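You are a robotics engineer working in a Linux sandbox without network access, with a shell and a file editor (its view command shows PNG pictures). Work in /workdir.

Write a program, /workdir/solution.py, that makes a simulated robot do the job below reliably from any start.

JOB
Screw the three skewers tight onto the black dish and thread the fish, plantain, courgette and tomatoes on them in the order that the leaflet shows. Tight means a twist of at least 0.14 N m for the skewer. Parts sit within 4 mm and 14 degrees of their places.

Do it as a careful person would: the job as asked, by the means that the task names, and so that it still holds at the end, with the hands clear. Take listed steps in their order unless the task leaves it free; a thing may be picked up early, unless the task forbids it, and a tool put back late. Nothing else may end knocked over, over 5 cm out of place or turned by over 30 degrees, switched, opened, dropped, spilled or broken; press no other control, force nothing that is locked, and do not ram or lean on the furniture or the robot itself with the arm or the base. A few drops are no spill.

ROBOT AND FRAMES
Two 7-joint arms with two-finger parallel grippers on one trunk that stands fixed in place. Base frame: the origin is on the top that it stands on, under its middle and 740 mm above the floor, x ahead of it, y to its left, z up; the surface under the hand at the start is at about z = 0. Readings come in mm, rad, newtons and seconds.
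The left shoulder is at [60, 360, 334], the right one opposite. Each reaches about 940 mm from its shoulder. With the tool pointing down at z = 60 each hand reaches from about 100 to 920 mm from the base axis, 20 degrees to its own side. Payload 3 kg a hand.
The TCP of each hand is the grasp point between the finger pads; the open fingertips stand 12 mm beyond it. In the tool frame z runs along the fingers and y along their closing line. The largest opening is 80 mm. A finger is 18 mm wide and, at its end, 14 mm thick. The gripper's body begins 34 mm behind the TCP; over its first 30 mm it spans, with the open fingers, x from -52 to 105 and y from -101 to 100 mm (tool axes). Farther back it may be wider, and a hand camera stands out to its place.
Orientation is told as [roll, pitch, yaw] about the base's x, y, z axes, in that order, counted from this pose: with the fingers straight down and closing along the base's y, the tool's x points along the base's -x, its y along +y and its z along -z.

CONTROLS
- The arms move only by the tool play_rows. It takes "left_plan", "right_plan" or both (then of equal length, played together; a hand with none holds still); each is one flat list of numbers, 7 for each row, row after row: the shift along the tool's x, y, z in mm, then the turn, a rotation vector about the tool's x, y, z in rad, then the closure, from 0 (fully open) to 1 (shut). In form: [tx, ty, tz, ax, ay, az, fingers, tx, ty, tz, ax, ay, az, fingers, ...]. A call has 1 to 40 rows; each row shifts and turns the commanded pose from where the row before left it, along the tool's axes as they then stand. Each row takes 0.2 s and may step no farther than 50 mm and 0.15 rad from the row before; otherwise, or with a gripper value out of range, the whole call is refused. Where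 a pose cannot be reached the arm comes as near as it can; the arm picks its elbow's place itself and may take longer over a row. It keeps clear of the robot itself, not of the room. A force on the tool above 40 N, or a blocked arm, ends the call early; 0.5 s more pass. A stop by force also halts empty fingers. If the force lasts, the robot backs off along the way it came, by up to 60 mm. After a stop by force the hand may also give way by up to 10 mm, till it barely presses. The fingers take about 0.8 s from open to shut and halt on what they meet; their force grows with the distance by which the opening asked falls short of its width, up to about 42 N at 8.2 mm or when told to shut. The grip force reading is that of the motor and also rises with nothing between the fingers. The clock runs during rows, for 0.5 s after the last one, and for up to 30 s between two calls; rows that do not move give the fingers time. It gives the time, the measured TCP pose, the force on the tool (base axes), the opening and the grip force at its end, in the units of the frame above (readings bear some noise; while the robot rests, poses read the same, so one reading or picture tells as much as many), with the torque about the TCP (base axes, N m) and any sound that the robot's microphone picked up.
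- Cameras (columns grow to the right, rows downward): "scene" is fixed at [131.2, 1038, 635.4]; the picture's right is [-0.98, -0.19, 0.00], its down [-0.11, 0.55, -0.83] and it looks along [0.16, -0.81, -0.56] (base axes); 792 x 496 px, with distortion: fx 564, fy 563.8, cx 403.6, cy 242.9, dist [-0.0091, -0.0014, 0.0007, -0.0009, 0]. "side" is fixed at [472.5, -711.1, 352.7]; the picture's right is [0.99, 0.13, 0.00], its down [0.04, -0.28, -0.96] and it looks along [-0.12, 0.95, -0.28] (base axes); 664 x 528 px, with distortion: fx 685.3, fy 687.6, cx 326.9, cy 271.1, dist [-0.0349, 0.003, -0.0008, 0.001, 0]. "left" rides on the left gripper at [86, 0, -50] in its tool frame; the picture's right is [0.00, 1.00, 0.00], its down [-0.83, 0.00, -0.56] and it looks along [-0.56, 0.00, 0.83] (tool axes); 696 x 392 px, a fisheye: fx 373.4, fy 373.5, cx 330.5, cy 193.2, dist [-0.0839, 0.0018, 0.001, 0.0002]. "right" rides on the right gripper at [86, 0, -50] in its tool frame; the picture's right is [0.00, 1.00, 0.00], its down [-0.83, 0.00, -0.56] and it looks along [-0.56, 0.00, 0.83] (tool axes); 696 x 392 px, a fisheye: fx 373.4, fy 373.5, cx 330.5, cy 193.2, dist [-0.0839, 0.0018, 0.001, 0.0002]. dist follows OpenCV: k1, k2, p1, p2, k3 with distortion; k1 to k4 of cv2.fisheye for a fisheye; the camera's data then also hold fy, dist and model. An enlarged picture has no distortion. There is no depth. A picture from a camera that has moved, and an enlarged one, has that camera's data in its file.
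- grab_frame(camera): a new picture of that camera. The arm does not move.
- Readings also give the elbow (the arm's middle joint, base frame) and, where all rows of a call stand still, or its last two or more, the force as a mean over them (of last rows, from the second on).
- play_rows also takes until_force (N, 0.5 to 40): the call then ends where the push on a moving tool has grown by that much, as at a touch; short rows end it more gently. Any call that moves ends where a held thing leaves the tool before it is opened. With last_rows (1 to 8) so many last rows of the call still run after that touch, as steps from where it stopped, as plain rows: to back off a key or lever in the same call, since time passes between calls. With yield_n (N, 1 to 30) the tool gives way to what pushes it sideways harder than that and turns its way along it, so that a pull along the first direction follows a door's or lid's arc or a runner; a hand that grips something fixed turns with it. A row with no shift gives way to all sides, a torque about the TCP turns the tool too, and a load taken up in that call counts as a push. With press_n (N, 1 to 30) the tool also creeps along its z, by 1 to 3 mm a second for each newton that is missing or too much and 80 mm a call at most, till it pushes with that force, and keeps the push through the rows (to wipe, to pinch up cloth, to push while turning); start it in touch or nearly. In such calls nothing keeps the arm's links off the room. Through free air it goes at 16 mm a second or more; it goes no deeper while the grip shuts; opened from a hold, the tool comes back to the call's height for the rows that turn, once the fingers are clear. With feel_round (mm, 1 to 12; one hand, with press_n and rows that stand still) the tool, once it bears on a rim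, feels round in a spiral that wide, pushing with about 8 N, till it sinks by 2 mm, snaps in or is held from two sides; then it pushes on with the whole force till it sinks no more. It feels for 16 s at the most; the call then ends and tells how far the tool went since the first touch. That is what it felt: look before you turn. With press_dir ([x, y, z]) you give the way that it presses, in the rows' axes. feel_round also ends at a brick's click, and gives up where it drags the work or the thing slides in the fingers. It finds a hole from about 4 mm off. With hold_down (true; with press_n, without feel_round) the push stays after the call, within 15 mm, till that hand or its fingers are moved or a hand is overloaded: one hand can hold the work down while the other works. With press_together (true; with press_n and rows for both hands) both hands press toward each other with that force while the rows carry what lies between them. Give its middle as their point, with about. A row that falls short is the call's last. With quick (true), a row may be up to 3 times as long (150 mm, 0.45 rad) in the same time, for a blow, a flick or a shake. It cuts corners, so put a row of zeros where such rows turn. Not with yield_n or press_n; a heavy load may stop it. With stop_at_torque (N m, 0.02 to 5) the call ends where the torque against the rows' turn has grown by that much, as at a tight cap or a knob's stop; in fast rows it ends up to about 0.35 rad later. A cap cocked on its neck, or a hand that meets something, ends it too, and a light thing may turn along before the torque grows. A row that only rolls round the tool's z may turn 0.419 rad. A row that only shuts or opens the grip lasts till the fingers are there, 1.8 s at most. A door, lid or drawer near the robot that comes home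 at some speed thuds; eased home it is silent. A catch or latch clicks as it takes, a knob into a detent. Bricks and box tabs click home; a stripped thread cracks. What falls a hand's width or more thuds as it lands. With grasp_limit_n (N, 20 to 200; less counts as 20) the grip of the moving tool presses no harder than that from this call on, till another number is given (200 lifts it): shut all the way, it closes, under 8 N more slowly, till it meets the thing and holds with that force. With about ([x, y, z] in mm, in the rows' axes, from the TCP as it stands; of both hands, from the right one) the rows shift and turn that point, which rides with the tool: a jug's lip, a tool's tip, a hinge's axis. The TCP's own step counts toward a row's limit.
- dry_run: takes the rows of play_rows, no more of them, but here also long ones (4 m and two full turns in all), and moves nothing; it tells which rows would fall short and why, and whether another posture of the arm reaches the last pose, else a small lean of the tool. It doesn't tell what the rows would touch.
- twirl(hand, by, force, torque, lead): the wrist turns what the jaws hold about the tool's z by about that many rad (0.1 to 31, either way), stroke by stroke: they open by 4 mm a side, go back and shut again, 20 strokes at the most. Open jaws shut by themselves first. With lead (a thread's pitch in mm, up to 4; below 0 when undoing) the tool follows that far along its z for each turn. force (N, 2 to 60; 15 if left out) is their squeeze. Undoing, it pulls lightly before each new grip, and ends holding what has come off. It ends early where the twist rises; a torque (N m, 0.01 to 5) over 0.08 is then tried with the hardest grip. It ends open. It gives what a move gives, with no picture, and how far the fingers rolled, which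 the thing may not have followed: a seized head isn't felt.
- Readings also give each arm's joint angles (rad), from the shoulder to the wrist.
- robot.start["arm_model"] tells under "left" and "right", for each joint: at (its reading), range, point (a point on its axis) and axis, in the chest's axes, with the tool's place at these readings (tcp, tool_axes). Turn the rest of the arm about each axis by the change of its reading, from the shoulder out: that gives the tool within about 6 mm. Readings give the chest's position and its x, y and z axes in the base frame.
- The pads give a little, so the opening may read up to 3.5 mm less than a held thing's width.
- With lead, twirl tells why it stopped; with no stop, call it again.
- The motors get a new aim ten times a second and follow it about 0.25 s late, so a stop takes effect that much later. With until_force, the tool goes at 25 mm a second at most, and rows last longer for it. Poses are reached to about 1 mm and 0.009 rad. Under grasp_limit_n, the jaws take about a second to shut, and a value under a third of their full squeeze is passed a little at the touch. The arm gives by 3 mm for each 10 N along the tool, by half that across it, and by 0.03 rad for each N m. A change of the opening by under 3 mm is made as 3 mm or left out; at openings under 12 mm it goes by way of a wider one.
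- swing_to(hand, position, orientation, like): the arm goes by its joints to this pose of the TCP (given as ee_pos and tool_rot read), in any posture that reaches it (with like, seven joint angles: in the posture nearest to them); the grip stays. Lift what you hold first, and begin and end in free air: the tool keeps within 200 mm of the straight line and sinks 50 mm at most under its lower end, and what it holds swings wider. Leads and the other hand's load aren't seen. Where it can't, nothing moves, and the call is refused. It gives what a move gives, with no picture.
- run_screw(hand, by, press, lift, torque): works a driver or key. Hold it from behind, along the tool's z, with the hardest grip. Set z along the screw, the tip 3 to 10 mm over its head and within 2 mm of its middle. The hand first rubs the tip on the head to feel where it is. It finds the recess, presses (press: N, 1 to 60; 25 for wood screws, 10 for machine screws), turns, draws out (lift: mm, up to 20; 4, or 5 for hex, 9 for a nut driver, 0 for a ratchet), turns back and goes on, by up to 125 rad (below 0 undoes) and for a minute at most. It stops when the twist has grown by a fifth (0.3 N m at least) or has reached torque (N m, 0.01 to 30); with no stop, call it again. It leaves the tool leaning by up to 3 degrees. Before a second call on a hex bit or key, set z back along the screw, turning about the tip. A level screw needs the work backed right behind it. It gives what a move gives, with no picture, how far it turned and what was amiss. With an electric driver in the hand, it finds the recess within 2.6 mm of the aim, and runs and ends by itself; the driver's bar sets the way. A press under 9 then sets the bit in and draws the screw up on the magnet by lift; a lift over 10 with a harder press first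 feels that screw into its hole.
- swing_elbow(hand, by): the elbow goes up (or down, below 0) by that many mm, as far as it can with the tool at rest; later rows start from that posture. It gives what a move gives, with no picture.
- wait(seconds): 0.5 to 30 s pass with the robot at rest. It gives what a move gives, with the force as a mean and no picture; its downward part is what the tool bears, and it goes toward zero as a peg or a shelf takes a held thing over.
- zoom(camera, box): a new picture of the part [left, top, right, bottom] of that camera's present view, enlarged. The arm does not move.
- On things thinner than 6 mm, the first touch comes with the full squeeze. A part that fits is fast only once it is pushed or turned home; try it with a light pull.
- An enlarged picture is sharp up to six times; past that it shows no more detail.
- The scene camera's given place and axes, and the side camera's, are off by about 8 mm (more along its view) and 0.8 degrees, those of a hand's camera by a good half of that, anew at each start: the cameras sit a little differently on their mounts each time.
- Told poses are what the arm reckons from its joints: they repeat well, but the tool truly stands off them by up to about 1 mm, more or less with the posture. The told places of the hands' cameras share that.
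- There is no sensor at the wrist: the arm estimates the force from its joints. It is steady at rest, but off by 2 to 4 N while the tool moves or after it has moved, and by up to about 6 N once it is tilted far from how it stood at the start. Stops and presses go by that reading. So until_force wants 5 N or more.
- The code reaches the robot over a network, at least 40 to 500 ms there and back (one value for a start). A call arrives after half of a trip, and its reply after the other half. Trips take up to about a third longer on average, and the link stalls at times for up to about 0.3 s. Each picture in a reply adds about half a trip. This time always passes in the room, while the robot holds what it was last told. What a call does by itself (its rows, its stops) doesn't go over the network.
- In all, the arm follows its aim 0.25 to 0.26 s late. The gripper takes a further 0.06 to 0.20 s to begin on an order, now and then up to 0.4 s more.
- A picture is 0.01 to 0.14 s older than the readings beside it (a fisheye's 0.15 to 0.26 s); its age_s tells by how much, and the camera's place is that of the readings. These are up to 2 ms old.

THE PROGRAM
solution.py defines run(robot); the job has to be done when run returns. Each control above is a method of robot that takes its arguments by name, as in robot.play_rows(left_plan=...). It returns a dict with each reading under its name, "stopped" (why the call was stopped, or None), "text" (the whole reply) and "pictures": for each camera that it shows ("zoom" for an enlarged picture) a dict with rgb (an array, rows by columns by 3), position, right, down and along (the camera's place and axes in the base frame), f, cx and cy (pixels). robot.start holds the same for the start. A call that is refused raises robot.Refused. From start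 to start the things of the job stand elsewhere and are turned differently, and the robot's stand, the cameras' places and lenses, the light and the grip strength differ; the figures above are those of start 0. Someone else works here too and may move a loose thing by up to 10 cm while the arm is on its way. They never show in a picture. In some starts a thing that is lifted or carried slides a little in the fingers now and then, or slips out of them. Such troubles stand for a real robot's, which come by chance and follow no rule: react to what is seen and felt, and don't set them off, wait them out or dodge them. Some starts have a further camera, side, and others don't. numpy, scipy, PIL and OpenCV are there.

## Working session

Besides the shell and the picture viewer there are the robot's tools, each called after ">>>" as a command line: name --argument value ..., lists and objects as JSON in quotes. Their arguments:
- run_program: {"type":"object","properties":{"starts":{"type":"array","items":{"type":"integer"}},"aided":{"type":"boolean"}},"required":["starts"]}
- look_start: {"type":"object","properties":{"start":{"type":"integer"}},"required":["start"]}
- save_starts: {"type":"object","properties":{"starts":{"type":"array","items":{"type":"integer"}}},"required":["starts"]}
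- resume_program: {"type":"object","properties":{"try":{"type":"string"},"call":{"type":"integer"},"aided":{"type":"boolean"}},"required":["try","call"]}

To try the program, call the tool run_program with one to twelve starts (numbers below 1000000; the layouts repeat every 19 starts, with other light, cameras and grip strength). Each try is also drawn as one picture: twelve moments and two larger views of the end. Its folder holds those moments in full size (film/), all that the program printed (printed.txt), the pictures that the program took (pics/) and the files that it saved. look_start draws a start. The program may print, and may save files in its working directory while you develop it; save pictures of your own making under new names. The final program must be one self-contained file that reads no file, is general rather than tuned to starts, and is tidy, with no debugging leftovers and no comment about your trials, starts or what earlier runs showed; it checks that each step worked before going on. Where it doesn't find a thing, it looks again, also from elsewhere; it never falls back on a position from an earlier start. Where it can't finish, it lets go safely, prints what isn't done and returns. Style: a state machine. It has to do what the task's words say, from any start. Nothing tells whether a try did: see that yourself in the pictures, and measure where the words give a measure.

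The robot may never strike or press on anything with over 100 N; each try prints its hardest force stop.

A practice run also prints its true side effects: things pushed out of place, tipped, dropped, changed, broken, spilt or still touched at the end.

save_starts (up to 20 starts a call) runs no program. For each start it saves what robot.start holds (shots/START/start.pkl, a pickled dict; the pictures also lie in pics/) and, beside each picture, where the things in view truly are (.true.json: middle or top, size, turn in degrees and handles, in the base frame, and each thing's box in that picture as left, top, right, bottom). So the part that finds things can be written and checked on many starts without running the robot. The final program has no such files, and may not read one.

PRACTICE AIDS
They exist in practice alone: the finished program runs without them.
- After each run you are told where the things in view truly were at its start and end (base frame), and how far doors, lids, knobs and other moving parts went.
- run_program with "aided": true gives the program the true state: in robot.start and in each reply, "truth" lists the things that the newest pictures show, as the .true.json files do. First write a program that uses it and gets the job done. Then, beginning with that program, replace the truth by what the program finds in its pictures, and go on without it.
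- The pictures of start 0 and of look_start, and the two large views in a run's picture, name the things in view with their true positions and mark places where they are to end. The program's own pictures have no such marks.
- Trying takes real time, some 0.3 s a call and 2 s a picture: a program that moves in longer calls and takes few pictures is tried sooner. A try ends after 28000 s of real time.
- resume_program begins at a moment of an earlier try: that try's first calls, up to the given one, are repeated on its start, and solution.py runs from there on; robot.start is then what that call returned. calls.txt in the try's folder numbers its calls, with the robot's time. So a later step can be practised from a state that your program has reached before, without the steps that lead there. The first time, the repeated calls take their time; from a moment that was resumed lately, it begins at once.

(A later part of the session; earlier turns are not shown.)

View /workdir/tmp/all_scene0.png

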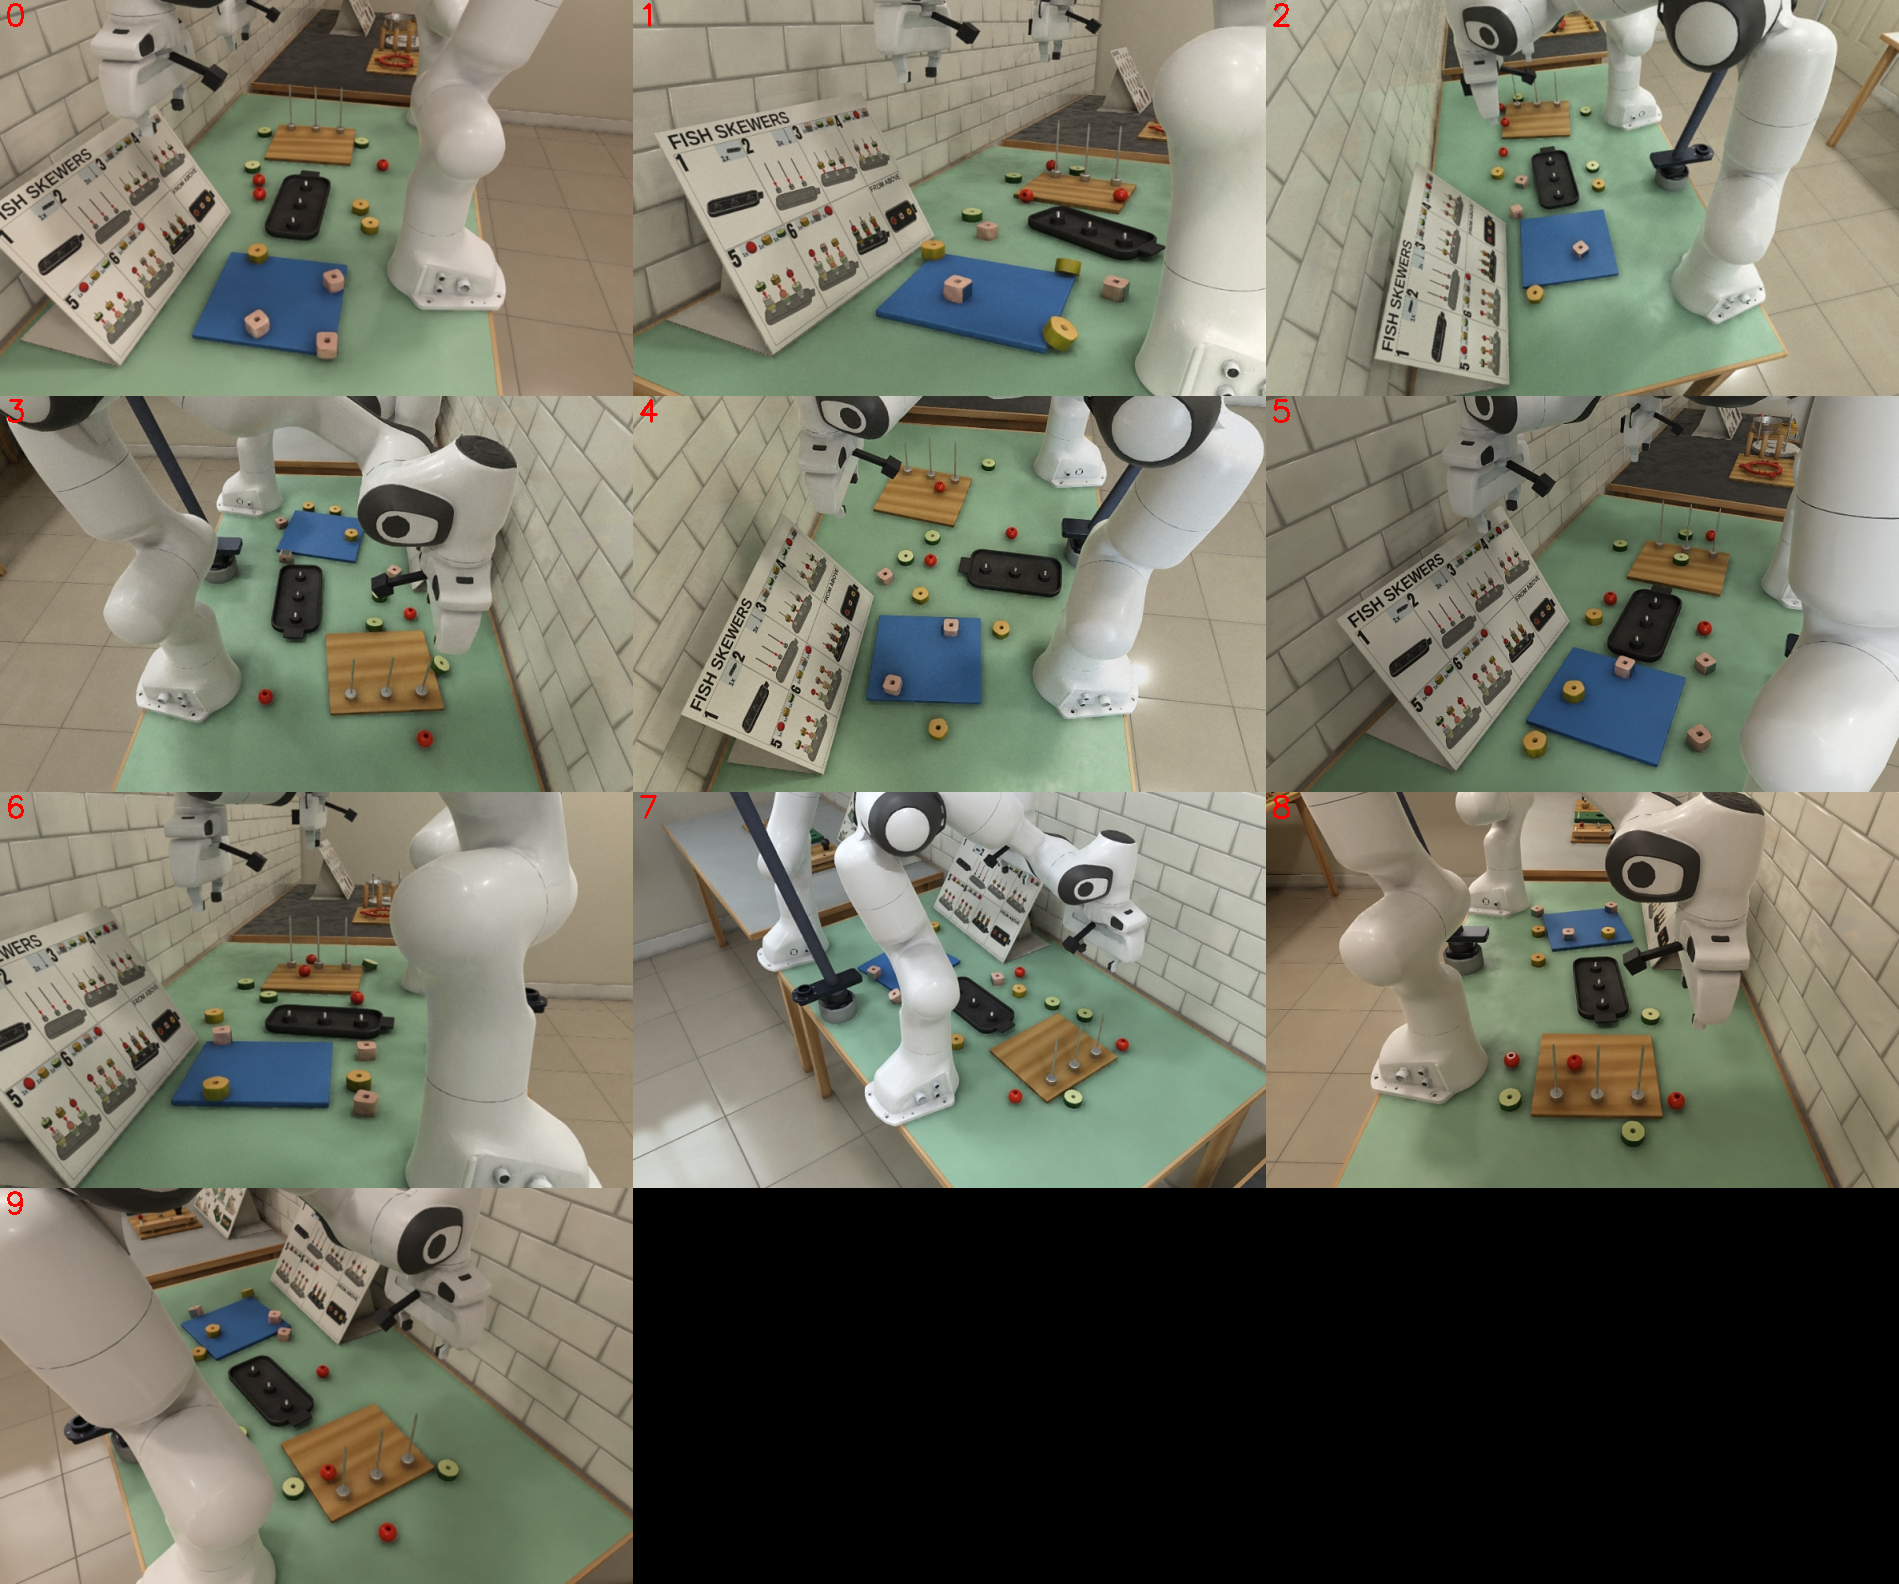

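View /workdir/tmp/all_scene1.png

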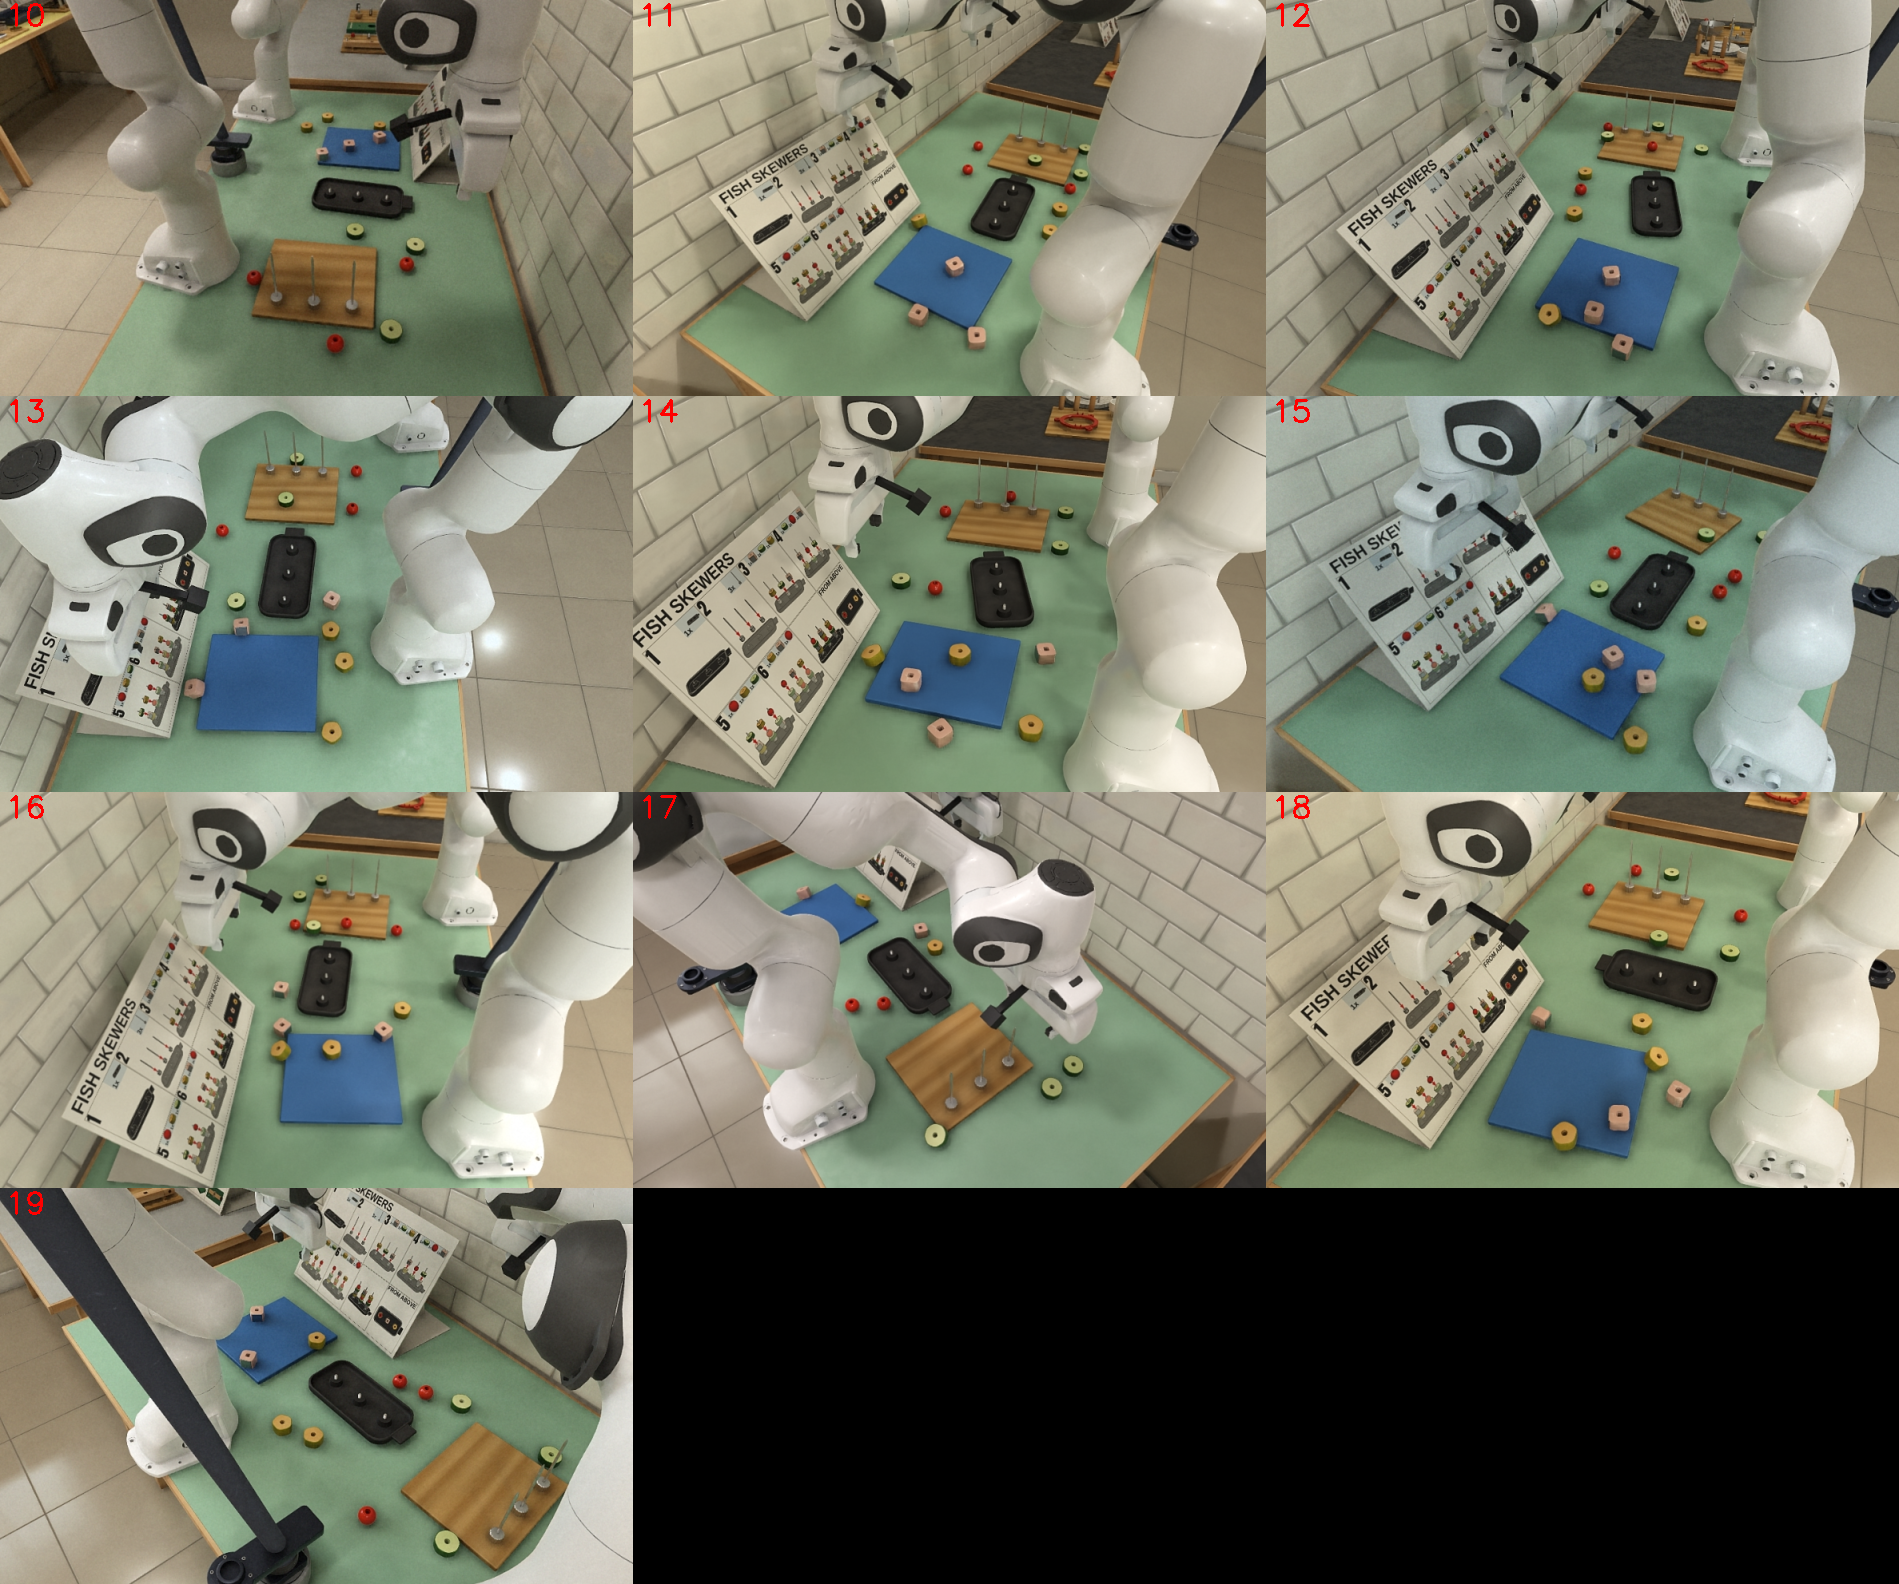

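```bash
cd /workdir; cat > tmp/summ.py <<'E'
import json,glob,pickle
for i in range(20):
    th={}
    for f in glob.glob(f'shots/{i}/pics/*.true.json'):
        for t in json.load(open(f))['things']:
            th[(t['name'],tuple(t['centre']))]=t
    s=pickle.load(open(f'shots/{i}/start.pkl','rb'))
    print('---',i,list(s['pictures']),s['left_ee_pos'],s['right_ee_pos'],s['pictures']['scene']['position'],s['pictures']['left']['f'],s['pictures']['left']['rgb'].shape, s['pictures']['left'].get('model'))
    by={}
    for k,t in sorted(th.items()):
        by.setdefault(t['name'],[]).append(f"({t['centre'][0]:.0f},{t['centre'][1]:.0f},{t['centre'][2]:.0f} y{t['yaw']:.0f}"+(f" TILT{t['tilt']}" if t['tilt'] else '')+")")
    print('   ',' | '.join(n.split()[0][:4]+n[-4:]*(n=='skewer dish')+' '+''.join(v) for n,v in by.items()))
E
python3 tmp/summ.py; python3 -c "
import json,glob
S=set()
for f in glob.glob('/workdir/shots/*/pics/*.true.json'):
    for t in json.load(open(f))['things']:
        S.add((t['name'],tuple(t['size']),tuple(sorted(t.keys()))))
for s in sorted(S): print(s)
"; python3 -c "import cv2,scipy,numpy;print(cv2.__version__,scipy.__version__,numpy.__version__)"
```

```text
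--- 0 ['scene', 'right', 'left', 'side'] [498.9, 450.5, 337.3] [563.7, -47.4, 309.9] [ 131.2 1038.   635.4] 373.4 (392, 696, 3) fisheye
    cher (177,-16,14 y-35)(455,185,14 y117)(476,126,14 y-15) | cour (250,-138,9 y88)(516,60,9 y60)(547,-142,9 y56) | fish (210,583,25 y-78)(225,442,25 y-53)(332,566,25 y-36) | plan (180,246,11 y16)(210,182,11 y-20)(388,398,23 y-11) | skew (321,-184,85 y-85)(396,-178,85 y-85)(471,-172,85 y-85) | skewdish (351,189,15 y-87)
--- 1 ['scene', 'right', 'left', 'side'] [550.6, 141.6, 307.3] [443.7, -288.4, 314.5] [ 81.1 957.1 396.1] 373.4 (392, 696, 3) fisheye
    cher (247,-211,26 y-142)(442,-146,15 y-174 TILT62)(467,-435,14 y138) | cour (395,-429,9 y52)(509,3,9 y-75)(525,-290,9 y-115) | fish (184,207,13 y-98)(385,330,25 y-97)(443,79,13 y-16) | plan (224,368,18 y147 TILT27)(262,180,20 y-42 TILT34)(484,221,23 y71) | skew (279,-331,85 y-92)(354,-333,85 y-92)(429,-336,85 y-92) | skewdish (260,-7,15 y157)
--- 2 ['scene', 'right', 'left', 'side'] [483.7, -35.0, 324.4] [371.8, -448.8, 246.9] [422.  703.1 816.3] 373.4 (392, 696, 3) fisheye
    cher (487,-375,26 y80)(498,-489,14 y-172)(503,-230,14 y117) | cour (186,-401,9 y-113)(227,-103,9 y160)(427,-544,9 y116) | fish (329,205,25 y-153)(456,-81,13 y153)(481,37,17 y20 TILT90) | plan (228,-18,11 y-52)(459,296,11 y58)(526,-137,11 y52) | skew (285,-455,85 y-99)(359,-467,85 y-99)(433,-479,85 y-99) | skewdish (355,-92,15 y-89)
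--- 3 ['scene', 'right', 'left', 'side'] [484.9, 15.4, 259.8] [499.1, -398.0, 299.8] [ 339.9 -830.1  792.4] 373.4 (392, 696, 3) fisheye
    cher (194,-394,14 y-76)(522,-468,14 y45)(522,-142,14 y-86) | cour (431,-182,15 y179 TILT18)(449,-75,9 y-37)(575,-293,16 y-169 TILT22) | fish (145,223,13 y128)(180,57,17 y175 TILT90)(491,10,13 y55) | plan (225,317,11 y-115)(316,300,11 y-52)(370,160,23 y-148) | skew (374,-384,85 y-84)(449,-376,85 y-84)(524,-368,85 y-84) | skewdish (233,-106,15 y-89)
--- 4 ['scene', 'right', 'left', 'side'] [526.4, 194.2, 332.5] [530.1, -259.2, 346.3] [264.7 803.6 887.7] 373.4 (392, 696, 3) fisheye
    cher (192,-48,14 y111)(397,74,14 y87)(408,-198,26 y-86) | cour (273,-341,9 y156)(404,-11,9 y3)(463,68,9 y-133) | fish (321,277,25 y-86)(425,430,25 y82)(502,139,13 y-41) | plan (206,261,11 y-108)(320,508,11 y-162)(406,186,11 y122) | skew (368,-241,85 y-99)(442,-253,85 y-99)(516,-266,85 y-99) | skewdish (191,86,15 y-3)
--- 5 ['scene', 'right', 'left', 'side'] [592.4, 98.2, 313.7] [491.5, -428.0, 280.2] [154.6 734.7 657.9] 373.4 (392, 696, 3) fisheye
    cher (230,-99,14 y108)(293,-543,14 y-179)(461,-129,14 y134) | cour (344,-362,21 y139)(367,-531,9 y-162)(527,-394,9 y77) | fish (184,196,13 y-36)(208,12,13 y-125)(351,92,25 y-95) | plan (418,186,23 y-83)(435,308,11 y174)(472,-51,11 y41) | skew (269,-424,85 y-88)(344,-422,85 y-88)(419,-420,85 y-88) | skewdish (355,-88,15 y-90)
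--- 6 ['scene', 'right', 'left', 'side'] [484.9, 8.3, 273.8] [360.4, -431.9, 343.7] [160.5 878.  420.4] 373.4 (392, 696, 3) fisheye
    cher (233,-215,14 y10)(381,-370,26 y104)(386,-516,14 y58) | cour (218,-485,15 y12 TILT19)(440,-214,9 y68)(519,-301,9 y133) | fish (188,225,13 y-12)(197,50,13 y9)(468,39,25 y-69) | plan (203,157,11 y32)(417,225,23 y-132)(527,-83,11 y78) | skew (280,-445,85 y-90)(355,-445,85 y-90)(430,-445,85 y-90) | skewdish (278,-83,15 y177)
--- 7 ['scene', 'right', 'left', 'side'] [553.9, -79.9, 285.1] [445.9, -484.6, 272.4] [ -390.4 -1093.4   944.9] 373.4 (392, 696, 3) fisheye
    cher (185,-528,14 y-178)(511,-172,14 y-128)(513,-560,14 y45) | cour (289,-608,9 y-128)(491,-331,9 y-87)(526,-420,9 y-44) | fish (153,-55,18 y-108 TILT25)(155,75,25 y-68)(437,-156,13 y-111) | plan (185,-299,11 y158)(452,-236,11 y176)(454,202,11 y126) | skew (280,-545,85 y-90)(355,-545,85 y-90)(430,-545,85 y-90) | skewdish (314,-216,15 y-87)
--- 8 ['scene', 'right', 'left', 'side'] [484.0, -36.6, 300.4] [494.0, -455.5, 266.2] [ 333.2 -946.9  665.9] 373.4 (392, 696, 3) fisheye
    cher (182,-353,14 y-61 TILT180)(311,-368,26 y-125)(503,-448,14 y64) | cour (193,-447,9 y138)(418,-515,9 y65)(479,-207,9 y174) | fish (166,286,13 y-40)(274,126,25 y3)(402,296,25 y-39) | plan (181,164,11 y131)(197,13,11 y159)(389,141,23 y-166) | skew (280,-445,85 y-90)(355,-445,85 y-90)(430,-445,85 y-90) | skewdish (362,-108,15 y-84)
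--- 9 ['scene', 'right', 'left', 'side'] [665.6, 146.5, 324.6] [489.4, -266.7, 270.3] [  25.7 -719.1  725.3] 373.4 (392, 696, 3) fisheye
    cher (294,-276,26 y167)(322,-429,14 y82)(443,1,14 y-127) | cour (183,-84,9 y-11)(224,-263,9 y76)(507,-379,9 y-89) | fish (257,420,19 y-37 TILT22)(432,193,13 y49)(440,267,25 y147) | plan (202,229,11 y23)(266,293,23 y100)(431,443,18 y-26 TILT26) | skew (295,-326,85 y-90)(370,-326,85 y-90)(445,-326,85 y-90) | skewdish (306,3,15 y-83)
--- 10 ['scene', 'right', 'left', 'side'] [531.1, 51.8, 339.7] [536.6, -432.7, 347.1] [ 406.7 -939.1  695.8] 373.4 (392, 696, 3) fisheye
    cher (180,-404,14 y-114)(367,-535,14 y-133)(503,-328,14 y168) | cour (384,-233,9 y-13)(469,-494,9 y125)(525,-266,9 y-112) | fish (267,65,25 y20)(343,120,25 y11)(433,179,25 y-146) | plan (193,238,11 y-166)(254,312,11 y-109)(433,270,11 y-128) | skew (241,-455,85 y-90)(316,-456,85 y-90)(391,-456,85 y-90) | skewdish (395,-107,15 y-5)
--- 11 ['scene', 'right', 'left', 'side'] [565.9, 213.9, 330.0] [555.5, -296.1, 341.6] [ 69.1 764.6 690.5] 373.4 (392, 696, 3) fisheye
    cher (193,-163,14 y0)(489,-102,14 y118)(521,-238,14 y-39) | cour (186,-252,9 y-61)(210,-403,9 y-2)(327,-242,21 y84) | fish (218,382,13 y29)(335,257,25 y-30)(342,394,13 y5) | plan (187,33,11 y-147)(192,-64,11 y29)(491,162,17 y53 TILT24) | skew (269,-351,85 y-86)(344,-346,85 y-86)(419,-341,85 y-86) | skewdish (327,-14,15 y-85)
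--- 12 ['scene', 'right', 'left', 'side'] [614.2, 76.2, 271.5] [488.7, -327.1, 329.9] [209.3 846.7 656.9] 373.4 (392, 696, 3) fisheye
    cher (337,-252,26 y-37)(485,13,14 y-54)(507,-357,14 y25) | cour (189,-308,9 y97)(345,-426,9 y96)(489,-281,21 y-142) | fish (270,436,13 y173)(328,293,25 y-65)(336,390,25 y1) | plan (416,414,18 y122 TILT26)(470,111,11 y-83)(498,-68,11 y-45) | skew (295,-342,85 y-91)(370,-343,85 y-91)(445,-343,85 y-91) | skewdish (287,-2,15 y-77)
--- 13 ['scene', 'right', 'left', 'side'] [476.9, 507.6, 345.4] [553.1, 83.6, 316.1] [204.  768.7 898.3] 373.4 (392, 696, 3) fisheye
    cher (185,-165,14 y173)(190,-21,14 y-114)(524,79,14 y117) | cour (361,-207,9 y90)(371,-35,21 y136)(448,285,9 y139) | fish (225,266,13 y64)(422,353,18 y-168 TILT27)(494,502,19 y7 TILT28) | plan (187,417,11 y112)(203,567,11 y116)(222,345,11 y-75) | skew (280,-145,85 y-90)(355,-145,85 y-90)(430,-145,85 y-90) | skewdish (335,188,15 y-90)
--- 14 ['scene', 'right', 'left', 'side'] [488.6, 206.8, 275.4] [583.9, -348.9, 271.7] [182.9 831.9 693.1] 373.4 (392, 696, 3) fisheye
    cher (353,-474,14 y33)(442,-6,14 y-52)(511,-343,14 y69) | cour (191,-244,9 y18)(192,-427,9 y-162)(526,-19,9 y120) | fish (185,137,13 y109)(328,358,13 y-37)(405,272,25 y7) | plan (189,312,11 y77)(338,189,23 y134)(496,224,16 y-91 TILT18) | skew (280,-395,85 y-90)(355,-395,85 y-90)(430,-395,85 y-90) | skewdish (308,-52,15 y-73)
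--- 15 ['scene', 'right', 'left', 'side'] [497.4, 452.7, 275.5] [540.0, -12.0, 268.0] [ 60.8 849.3 701.8] 373.4 (392, 696, 3) fisheye
    cher (194,-35,14 y32)(206,35,14 y-80)(472,35,14 y-145) | cour (178,-232,9 y-117)(307,-146,21 y166)(441,162,9 y-155) | fish (236,348,25 y33)(313,331,25 y-26)(493,295,18 y-176 TILT24) | plan (202,454,11 y-113)(212,157,11 y-127)(318,394,23 y177) | skew (305,-262,85 y-101)(378,-277,85 y-101)(452,-292,85 y-101) | skewdish (335,88,15 y-90)
--- 16 ['scene', 'right', 'left', 'side'] [536.8, 182.7, 298.3] [472.4, -297.2, 291.0] [261.3 747.7 795.1] 373.4 (392, 696, 3) fisheye
    cher (207,-205,14 y111)(352,-200,26 y17)(500,-184,14 y-174) | cour (443,-174,21 y-4)(463,-433,9 y-108)(516,-331,9 y167) | fish (223,169,25 y141)(451,186,13 y-119)(481,71,13 y177) | plan (181,88,11 y-6)(329,234,23 y174)(439,252,18 y62 TILT28) | skew (280,-345,85 y-90)(355,-345,85 y-90)(430,-345,85 y-90) | skewdish (377,2,15 y-88)
--- 17 ['scene', 'right', 'left', 'side'] [614.3, -77.0, 236.8] [363.3, -565.1, 241.5] [  -6.8 -823.2  852. ] 373.4 (392, 696, 3) fisheye
    cher (177,-204,14 y134)(238,-244,14 y176)(516,-206,14 y-72) | cour (154,-569,16 y99 TILT22)(400,-631,9 y146)(473,-622,9 y63) | fish (126,170,25 y149)(260,223,19 y152 TILT24)(443,-97,13 y-110) | plan (378,96,18 y-88 TILT28)(439,-169,11 y-63) | skew (213,-538,85 y-89)(288,-537,85 y-89)(363,-537,85 y-89) | skew (287,-467,12 y-89) | skewdish (335,-212,15 y-90)
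--- 18 ['scene', 'right', 'left', 'side'] [517.2, 428.4, 285.8] [642.0, -101.1, 241.3] [132.6 854.8 747.7] 373.4 (392, 696, 3) fisheye
    cher (198,-207,14 y11)(508,-306,14 y58)(592,-169,14 y-63 TILT180) | cour (193,-63,9 y-37)(354,-37,21 y127)(413,-333,9 y1) | fish (194,347,13 y-104)(268,437,25 y110)(494,287,17 y-3 TILT90) | plan (251,294,18 y-81 TILT27)(306,218,11 y145)(337,501,23 y102) | skew (341,-212,85 y-89)(416,-210,85 y-89)(491,-209,85 y-89) | skewdish (325,82,15 y2)
--- 19 ['scene', 'right', 'left', 'side'] [383.7, 481.2, 240.8] [576.0, 23.0, 317.8] [-184.8 -330.7  829.1] 373.4 (392, 696, 3) fisheye
    cher (177,-16,14 y-35)(455,185,14 y117)(476,126,14 y-15) | cour (250,-138,9 y88)(516,60,9 y60)(547,-142,9 y56) | fish (210,583,25 y-78)(225,442,25 y-53)(332,566,25 y-36) | plan (180,246,11 y16)(210,182,11 y-20)(388,398,23 y-11) | skew (321,-184,85 y-85)(396,-178,85 y-85)(471,-172,85 y-85) | skewdish (351,189,15 y-87)
('cherry tomato', (34.0, 34.0, 28.0), ('box', 'centre', 'foot_top_z', 'name', 'size', 'tilt', 'yaw'))
('cherry tomato', (34.0, 34.0, 28.0), ('centre', 'foot_top_z', 'name', 'size', 'tilt', 'yaw'))
('courgette slice', (44.0, 44.0, 17.0), ('box', 'centre', 'foot_top_z', 'name', 'size', 'tilt', 'yaw'))
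('courgette slice', (44.0, 44.0, 17.0), ('centre', 'foot_top_z', 'name', 'size', 'tilt', 'yaw'))
('fish chunk', (34.0, 34.0, 25.0), ('box', 'centre', 'foot_top_z', 'name', 'size', 'tilt', 'yaw'))
('fish chunk', (34.0, 34.0, 25.0), ('centre', 'foot_top_z', 'name', 'size', 'tilt', 'yaw'))
('plantain slice', (41.0, 41.0, 21.0), ('box', 'centre', 'foot_top_z', 'name', 'size', 'tilt', 'yaw'))
('plantain slice', (41.0, 41.0, 21.0), ('centre', 'foot_top_z', 'name', 'size', 'tilt', 'yaw'))
('skewer', (25.0, 25.0, 145.0), ('box', 'centre', 'foot_top_z', 'name', 'size', 'tilt', 'yaw'))
('skewer', (25.0, 25.0, 145.0), ('centre', 'foot_top_z', 'name', 'size', 'tilt', 'yaw'))
('skewer board', (210.0, 240.0, 23.0), ('box', 'centre', 'foot_top_z', 'name', 'size', 'tilt', 'yaw'))
('skewer dish', (259.0, 120.0, 29.0), ('box', 'centre', 'foot_top_z', 'name', 'size', 'tilt', 'yaw'))
4.12.0 1.16.1 2.3.5
```

View /workdir/tmp/all_left0.png

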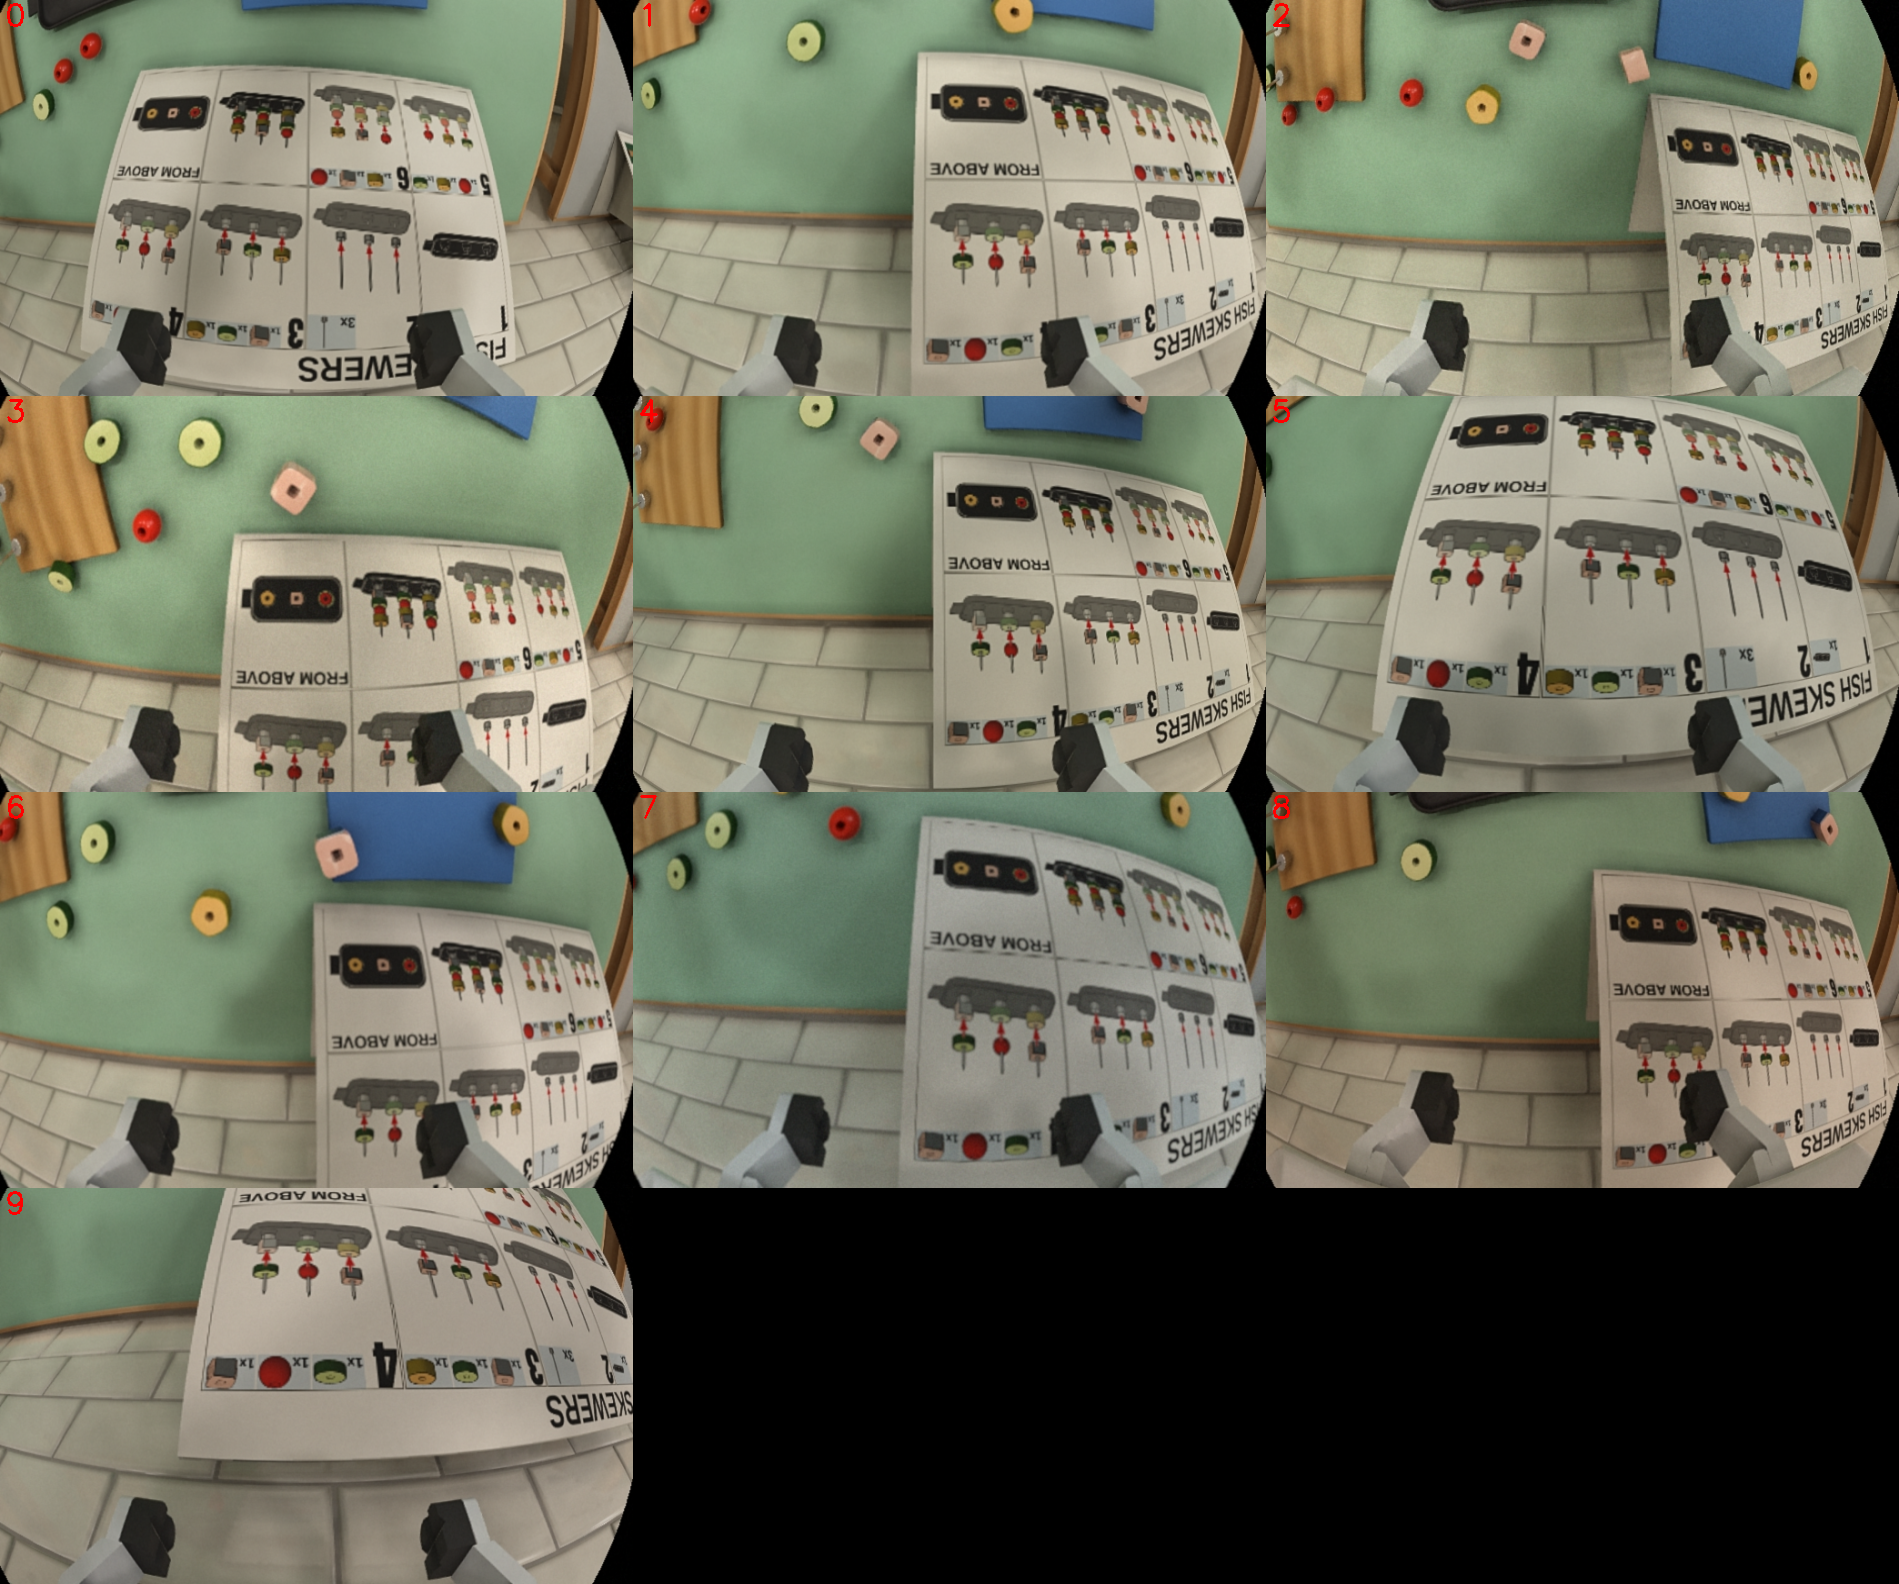

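```bash
cd /workdir; cat > lib0.py <<'E'
import numpy as np, cv2, pickle, time
from scipy.spatial.transform import Rotation as Rot
R0=np.diag([-1.,1,-1])
def rpy(r,p,y): return Rot.from_euler('xyz',[r,p,y]).as_matrix()@R0
class Bot:
    def __init__(s,robot):
        s.r=robot; s.last=robot.start; s.g={'left':0.,'right':0.}
    def pose(s,h):
        return np.array(s.last[h+'_ee_pos'],float), rpy(*s.last[h+'_tool_rot'])
    def call(s,name,**k):
        t=time.time()
        r=getattr(s.r,name)(**k)
        if 'left_ee_pos' in r: s.last=r
        s.dt=time.time()-t
        return r
    def rows(s,h,p,R,step=45,rstep=0.14,g=None):
        p0,Ra=s.pose(h); p=np.array(p,float)
        if g is not None: s.g[h]=g
        rv=Rot.from_matrix(Ra.T@R).as_rotvec()
        n=int(max(1,np.ceil(np.linalg.norm(p-p0)/step),np.ceil(np.linalg.norm(rv)/rstep)))
        out=[]
        for i in range(n):
            Ri=Ra@Rot.from_rotvec(rv*i/n).as_matrix()
            out+=list(Ri.T@(p-p0)/n)+list(rv/n)+[s.g[h]]
        return [float(x) for x in out]
    def move(s,h,p,R,step=45,rstep=0.14,g=None,**k):
        r=s.call('play_rows',**{h+'_plan':s.rows(h,p,R,step,rstep,g)},**k)
        s.show(h,'move')
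        return r
    def grip(s,h,g,**k):
        s.g[h]=g
        r=s.call('play_rows',**{h+'_plan':[0,0,0,0,0,0,g]},**k); s.show(h,'grip'); return r
    def show(s,h,tag=''):
        r=s.last
        print(tag,h,'t',r['time'],r[h+'_ee_pos'],r[h+'_tool_rot'],'F',r[h+'_force'],'T',r[h+'_ft_torque'],'op',r[h+'_opening'],'gf',r[h+'_gripper_force'],'stop',r['stopped'],'pics',list(r.get('pictures',{})),'dt %.1f'%s.dt)
E
cat > solution.py <<'E'
import sys,os
print(os.getcwd(), os.listdir('.'))
E
cat lib0.py > solution.py; cat >> solution.py <<'E'
def run(robot):
    import os
    print(os.getcwd(), os.listdir('.'), os.path.exists('/workdir/lib0.py'))
    b=Bot(robot)
    r=b.move('left',[420,470,250],rpy(0,-0.25,0))
    print(r['text']); print([k for k in r])
    r=b.call('grab_frame',camera='left'); print(r['text'],b.dt,[k for k in r])
    for box in ([100,0,400,200],[330,0,630,200],[100,170,400,370],[330,170,630,370]):
        r=b.call('zoom',camera='left',box=box); print(r['text'],b.dt, {k:(v.shape if k=='rgb' else v) for k,v in r['pictures']['zoom'].items()})
    b.move('left',[300,450,300],rpy(0,0,0))
    b.move('left',[350,189,110],rpy(0,0,0))
    b.call('grab_frame',camera='left')
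    b.call('zoom',camera='left',box=[250,100,420,250])
    b.move('left',[300,450,300],rpy(0,0,0))
    b.move('right',[396,-178,260],rpy(0,0,0))
    b.move('right',[396,-178,185],rpy(0,0,0))
    b.call('grab_frame',camera='right')
    b.call('zoom',camera='right',box=[230,20,430,330])
    b.call('zoom',camera='side',box=[260,300,370,490])
    b.call('zoom',camera='side',box=[260,280,380,370])
    print(robot.start.get('truth'))
E
```

```text
(no output)
```

>>> run_program --starts '[0]' --aided true

```text
start 0: the program ran to its end; ended at 13 s after 17 calls; force stops 0; side effects: none; picture: runs/003_start0/film.png
truly, at the start (base frame, mm): skewer dish middle [351.0, 189.0, 15.0], turned -87.0 degrees; plantain slice middle [210.0, 182.0, 11.0], turned -20.0 degrees; fish chunk middle [332.0, 566.0, 25.0], turned -36.0 degrees; courgette slice middle [547.0, -142.0, 9.0], turned 56.0 degrees; cherry tomato middle [177.0, -16.0, 14.0], turned -35.0 degrees; courgette slice middle [250.0, -138.0, 9.0], turned 88.0 degrees; cherry tomato middle [476.0, 126.0, 14.0], turned -15.0 degrees; plantain slice middle [180.0, 246.0, 11.0], turned 16.0 degrees; fish chunk middle [225.0, 442.0, 25.0], turned -53.0 degrees; fish chunk middle [210.0, 583.0, 25.0], turned -78.0 degrees; courgette slice middle [516.0, 60.0, 9.0], turned 60.0 degrees; cherry tomato middle [455.0, 185.0, 14.0], turned 117.0 degrees; plantain slice middle [388.0, 398.0, 23.0], turned -11.0 degrees; skewer middle [321.0, -184.0, 85.0], turned -85.0 degrees; skewer middle [396.0, -178.0, 85.0], turned -85.0 degrees; skewer middle [471.0, -172.0, 85.0], turned -85.0 degrees
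truly, at the end (base frame, mm): skewer dish middle [351.0, 189.0, 15.0], turned -87.0 degrees; plantain slice middle [210.0, 182.0, 11.0], turned -20.0 degrees; fish chunk middle [332.0, 566.0, 25.0], turned -36.0 degrees; courgette slice middle [547.0, -142.0, 9.0], turned 56.0 degrees; cherry tomato middle [177.0, -16.0, 14.0], turned -35.0 degrees; courgette slice middle [250.0, -138.0, 9.0], turned 88.0 degrees; cherry tomato middle [476.0, 126.0, 14.0], turned -15.0 degrees; plantain slice middle [180.0, 246.0, 11.0], turned 16.0 degrees; fish chunk middle [225.0, 442.0, 25.0], turned -53.0 degrees; fish chunk middle [210.0, 583.0, 25.0], turned -78.0 degrees; courgette slice middle [516.0, 60.0, 9.0], turned 60.0 degrees; cherry tomato middle [455.0, 185.0, 14.0], turned 117.0 degrees; plantain slice middle [388.0, 398.0, 23.0], turned -11.0 degrees; skewer middle [321.0, -184.0, 85.0], turned -85.0 degrees; skewer middle [396.0, -178.0, 85.0], turned -85.0 degrees; skewer middle [471.0, -172.0, 85.0], turned -85.0 degrees
move right t 11.2 [395.8, -178.2, 260.6] [0.0, 0.0, 0.0] F [-0.3, 0.4, -1.2] T [-0.21, 0.11, -0.07] op 80.0 gf 0.0 stop None pics [] dt 0.8
move right t 12.3 [396.6, -178.3, 184.5] [0.0, 0.002, -0.002] F [-0.5, -1.3, -0.7] T [-0.09, 0.02, -0.02] op 80.0 gf 0.0 stop None pics [] dt 0.5
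[{'name': 'skewer dish', 'centre': [351.0, 189.0, 15.0], 'size': [259.0, 120.0, 29.0], 'yaw': -87.0, 'tilt': 0, 'foot_top_z': [0.0, 29.0]}, {'name': 'plantain slice', 'centre': [210.0, 182.0, 11.0], 'size': [41.0, 41.0, 21.0], 'yaw': -20.0, 'tilt': 0, 'foot_top_z': [0.0, 21.0]}, {'name': 'fish chunk', 'centre': [332.0, 566.0, 25.0], 'size': [34.0, 34.0, 25.0], 'yaw': -36.0, 'tilt': 0, 'foot_top_z': [12.0, 37.0]}, {'name': 'courgette slice', 'centre': [547.0, -142.0, 9.0], 'size': [44.0, 44.0, 17.0], 'yaw': 56.0, 'tilt': 0, 'foot_top_z': [0.0, 17.0]}, {'name': 'cherry tomato', 'centre': [177.0, -16.0, 14.0], 'size': [34.0, 34.0, 28.0], 'yaw': -35.0, 'tilt': 0, 'foot_top_z': [0.0, 28.0]}, {'name': 'courgette slice', 'centre': [250.0, -138.0, 9.0], 'size': [44.0, 44.0, 17.0], 'yaw': 88.0, 'tilt': 0, 'foot_top_z': [0.0, 17.0]}, {'name': 'cherry tomato', 'centre': [476.0, 126.0, 14.0], 'size': [34.0, 34.0, 28.0], 'yaw': -15.0, 'tilt': 0, 'foot_top_z': [0.0, 28.0]}, {'name': 'plantain slice', 'centre': [180.0, 246.0, 11.0], 'size': [41.0, 41.0, 21.0], 'yaw': 16.0, 'tilt': 0, 'foot_top_z': [0.0, 21.0]}, {'name': 'fish chunk', 'centre': [225.0, 442.0, 25.0], 'size': [34.0, 34.0, 25.0], 'yaw': -53.0, 'tilt': 0, 'foot_top_z': [12.0, 37.0]}, {'name': 'fish chunk', 'centre': [210.0, 583.0, 25.0], 'size': [34.0, 34.0, 25.0], 'yaw': -78.0, 'tilt': 0, 'foot_top_z': [12.0, 37.0]}, {'name': 'courgette slice', 'centre': [516.0, 60.0, 9.0], 'size': [44.0, 44.0, 17.0], 'yaw': 60.0, 'tilt': 0, 'foot_top_z': [0.0, 17.0]}, {'name': 'cherry tomato', 'centre': [455.0, 185.0, 14.0], 'size': [34.0, 34.0, 28.0], 'yaw': 117.0, 'tilt': 0, 'foot_top_z': [0.0, 28.0]}, {'name': 'plantain slice', 'centre': [388.0, 398.0, 23.0], 'size': [41.0, 41.0, 21.0], 'yaw': -11.0, 'tilt': 0, 'foot_top_z': [12.0, 33.0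]}, {'name': 'skewer', 'centre': [321.0, -184.0, 85.0], 'size': [25.0, 25.0, 145.0], 'yaw': -85.0, 'tilt': 0, 'foot_top_z': [12.0, 157.0]}, {'name': 'skewer', 'centre': [396.0, -178.0, 85.0], 'size': [25.0, 25.0, 145.0], 'yaw': -85.0, 'tilt': 0, 'foot_top_z': [12.0, 157.0]}, {'name': 'skewer', 'centre': [471.0, -172.0, 85.0], 'size': [25.0, 25.0, 145.0], 'yaw': -85.0, 'tilt': 0, 'foot_top_z': [12.0, 157.0]}]
```

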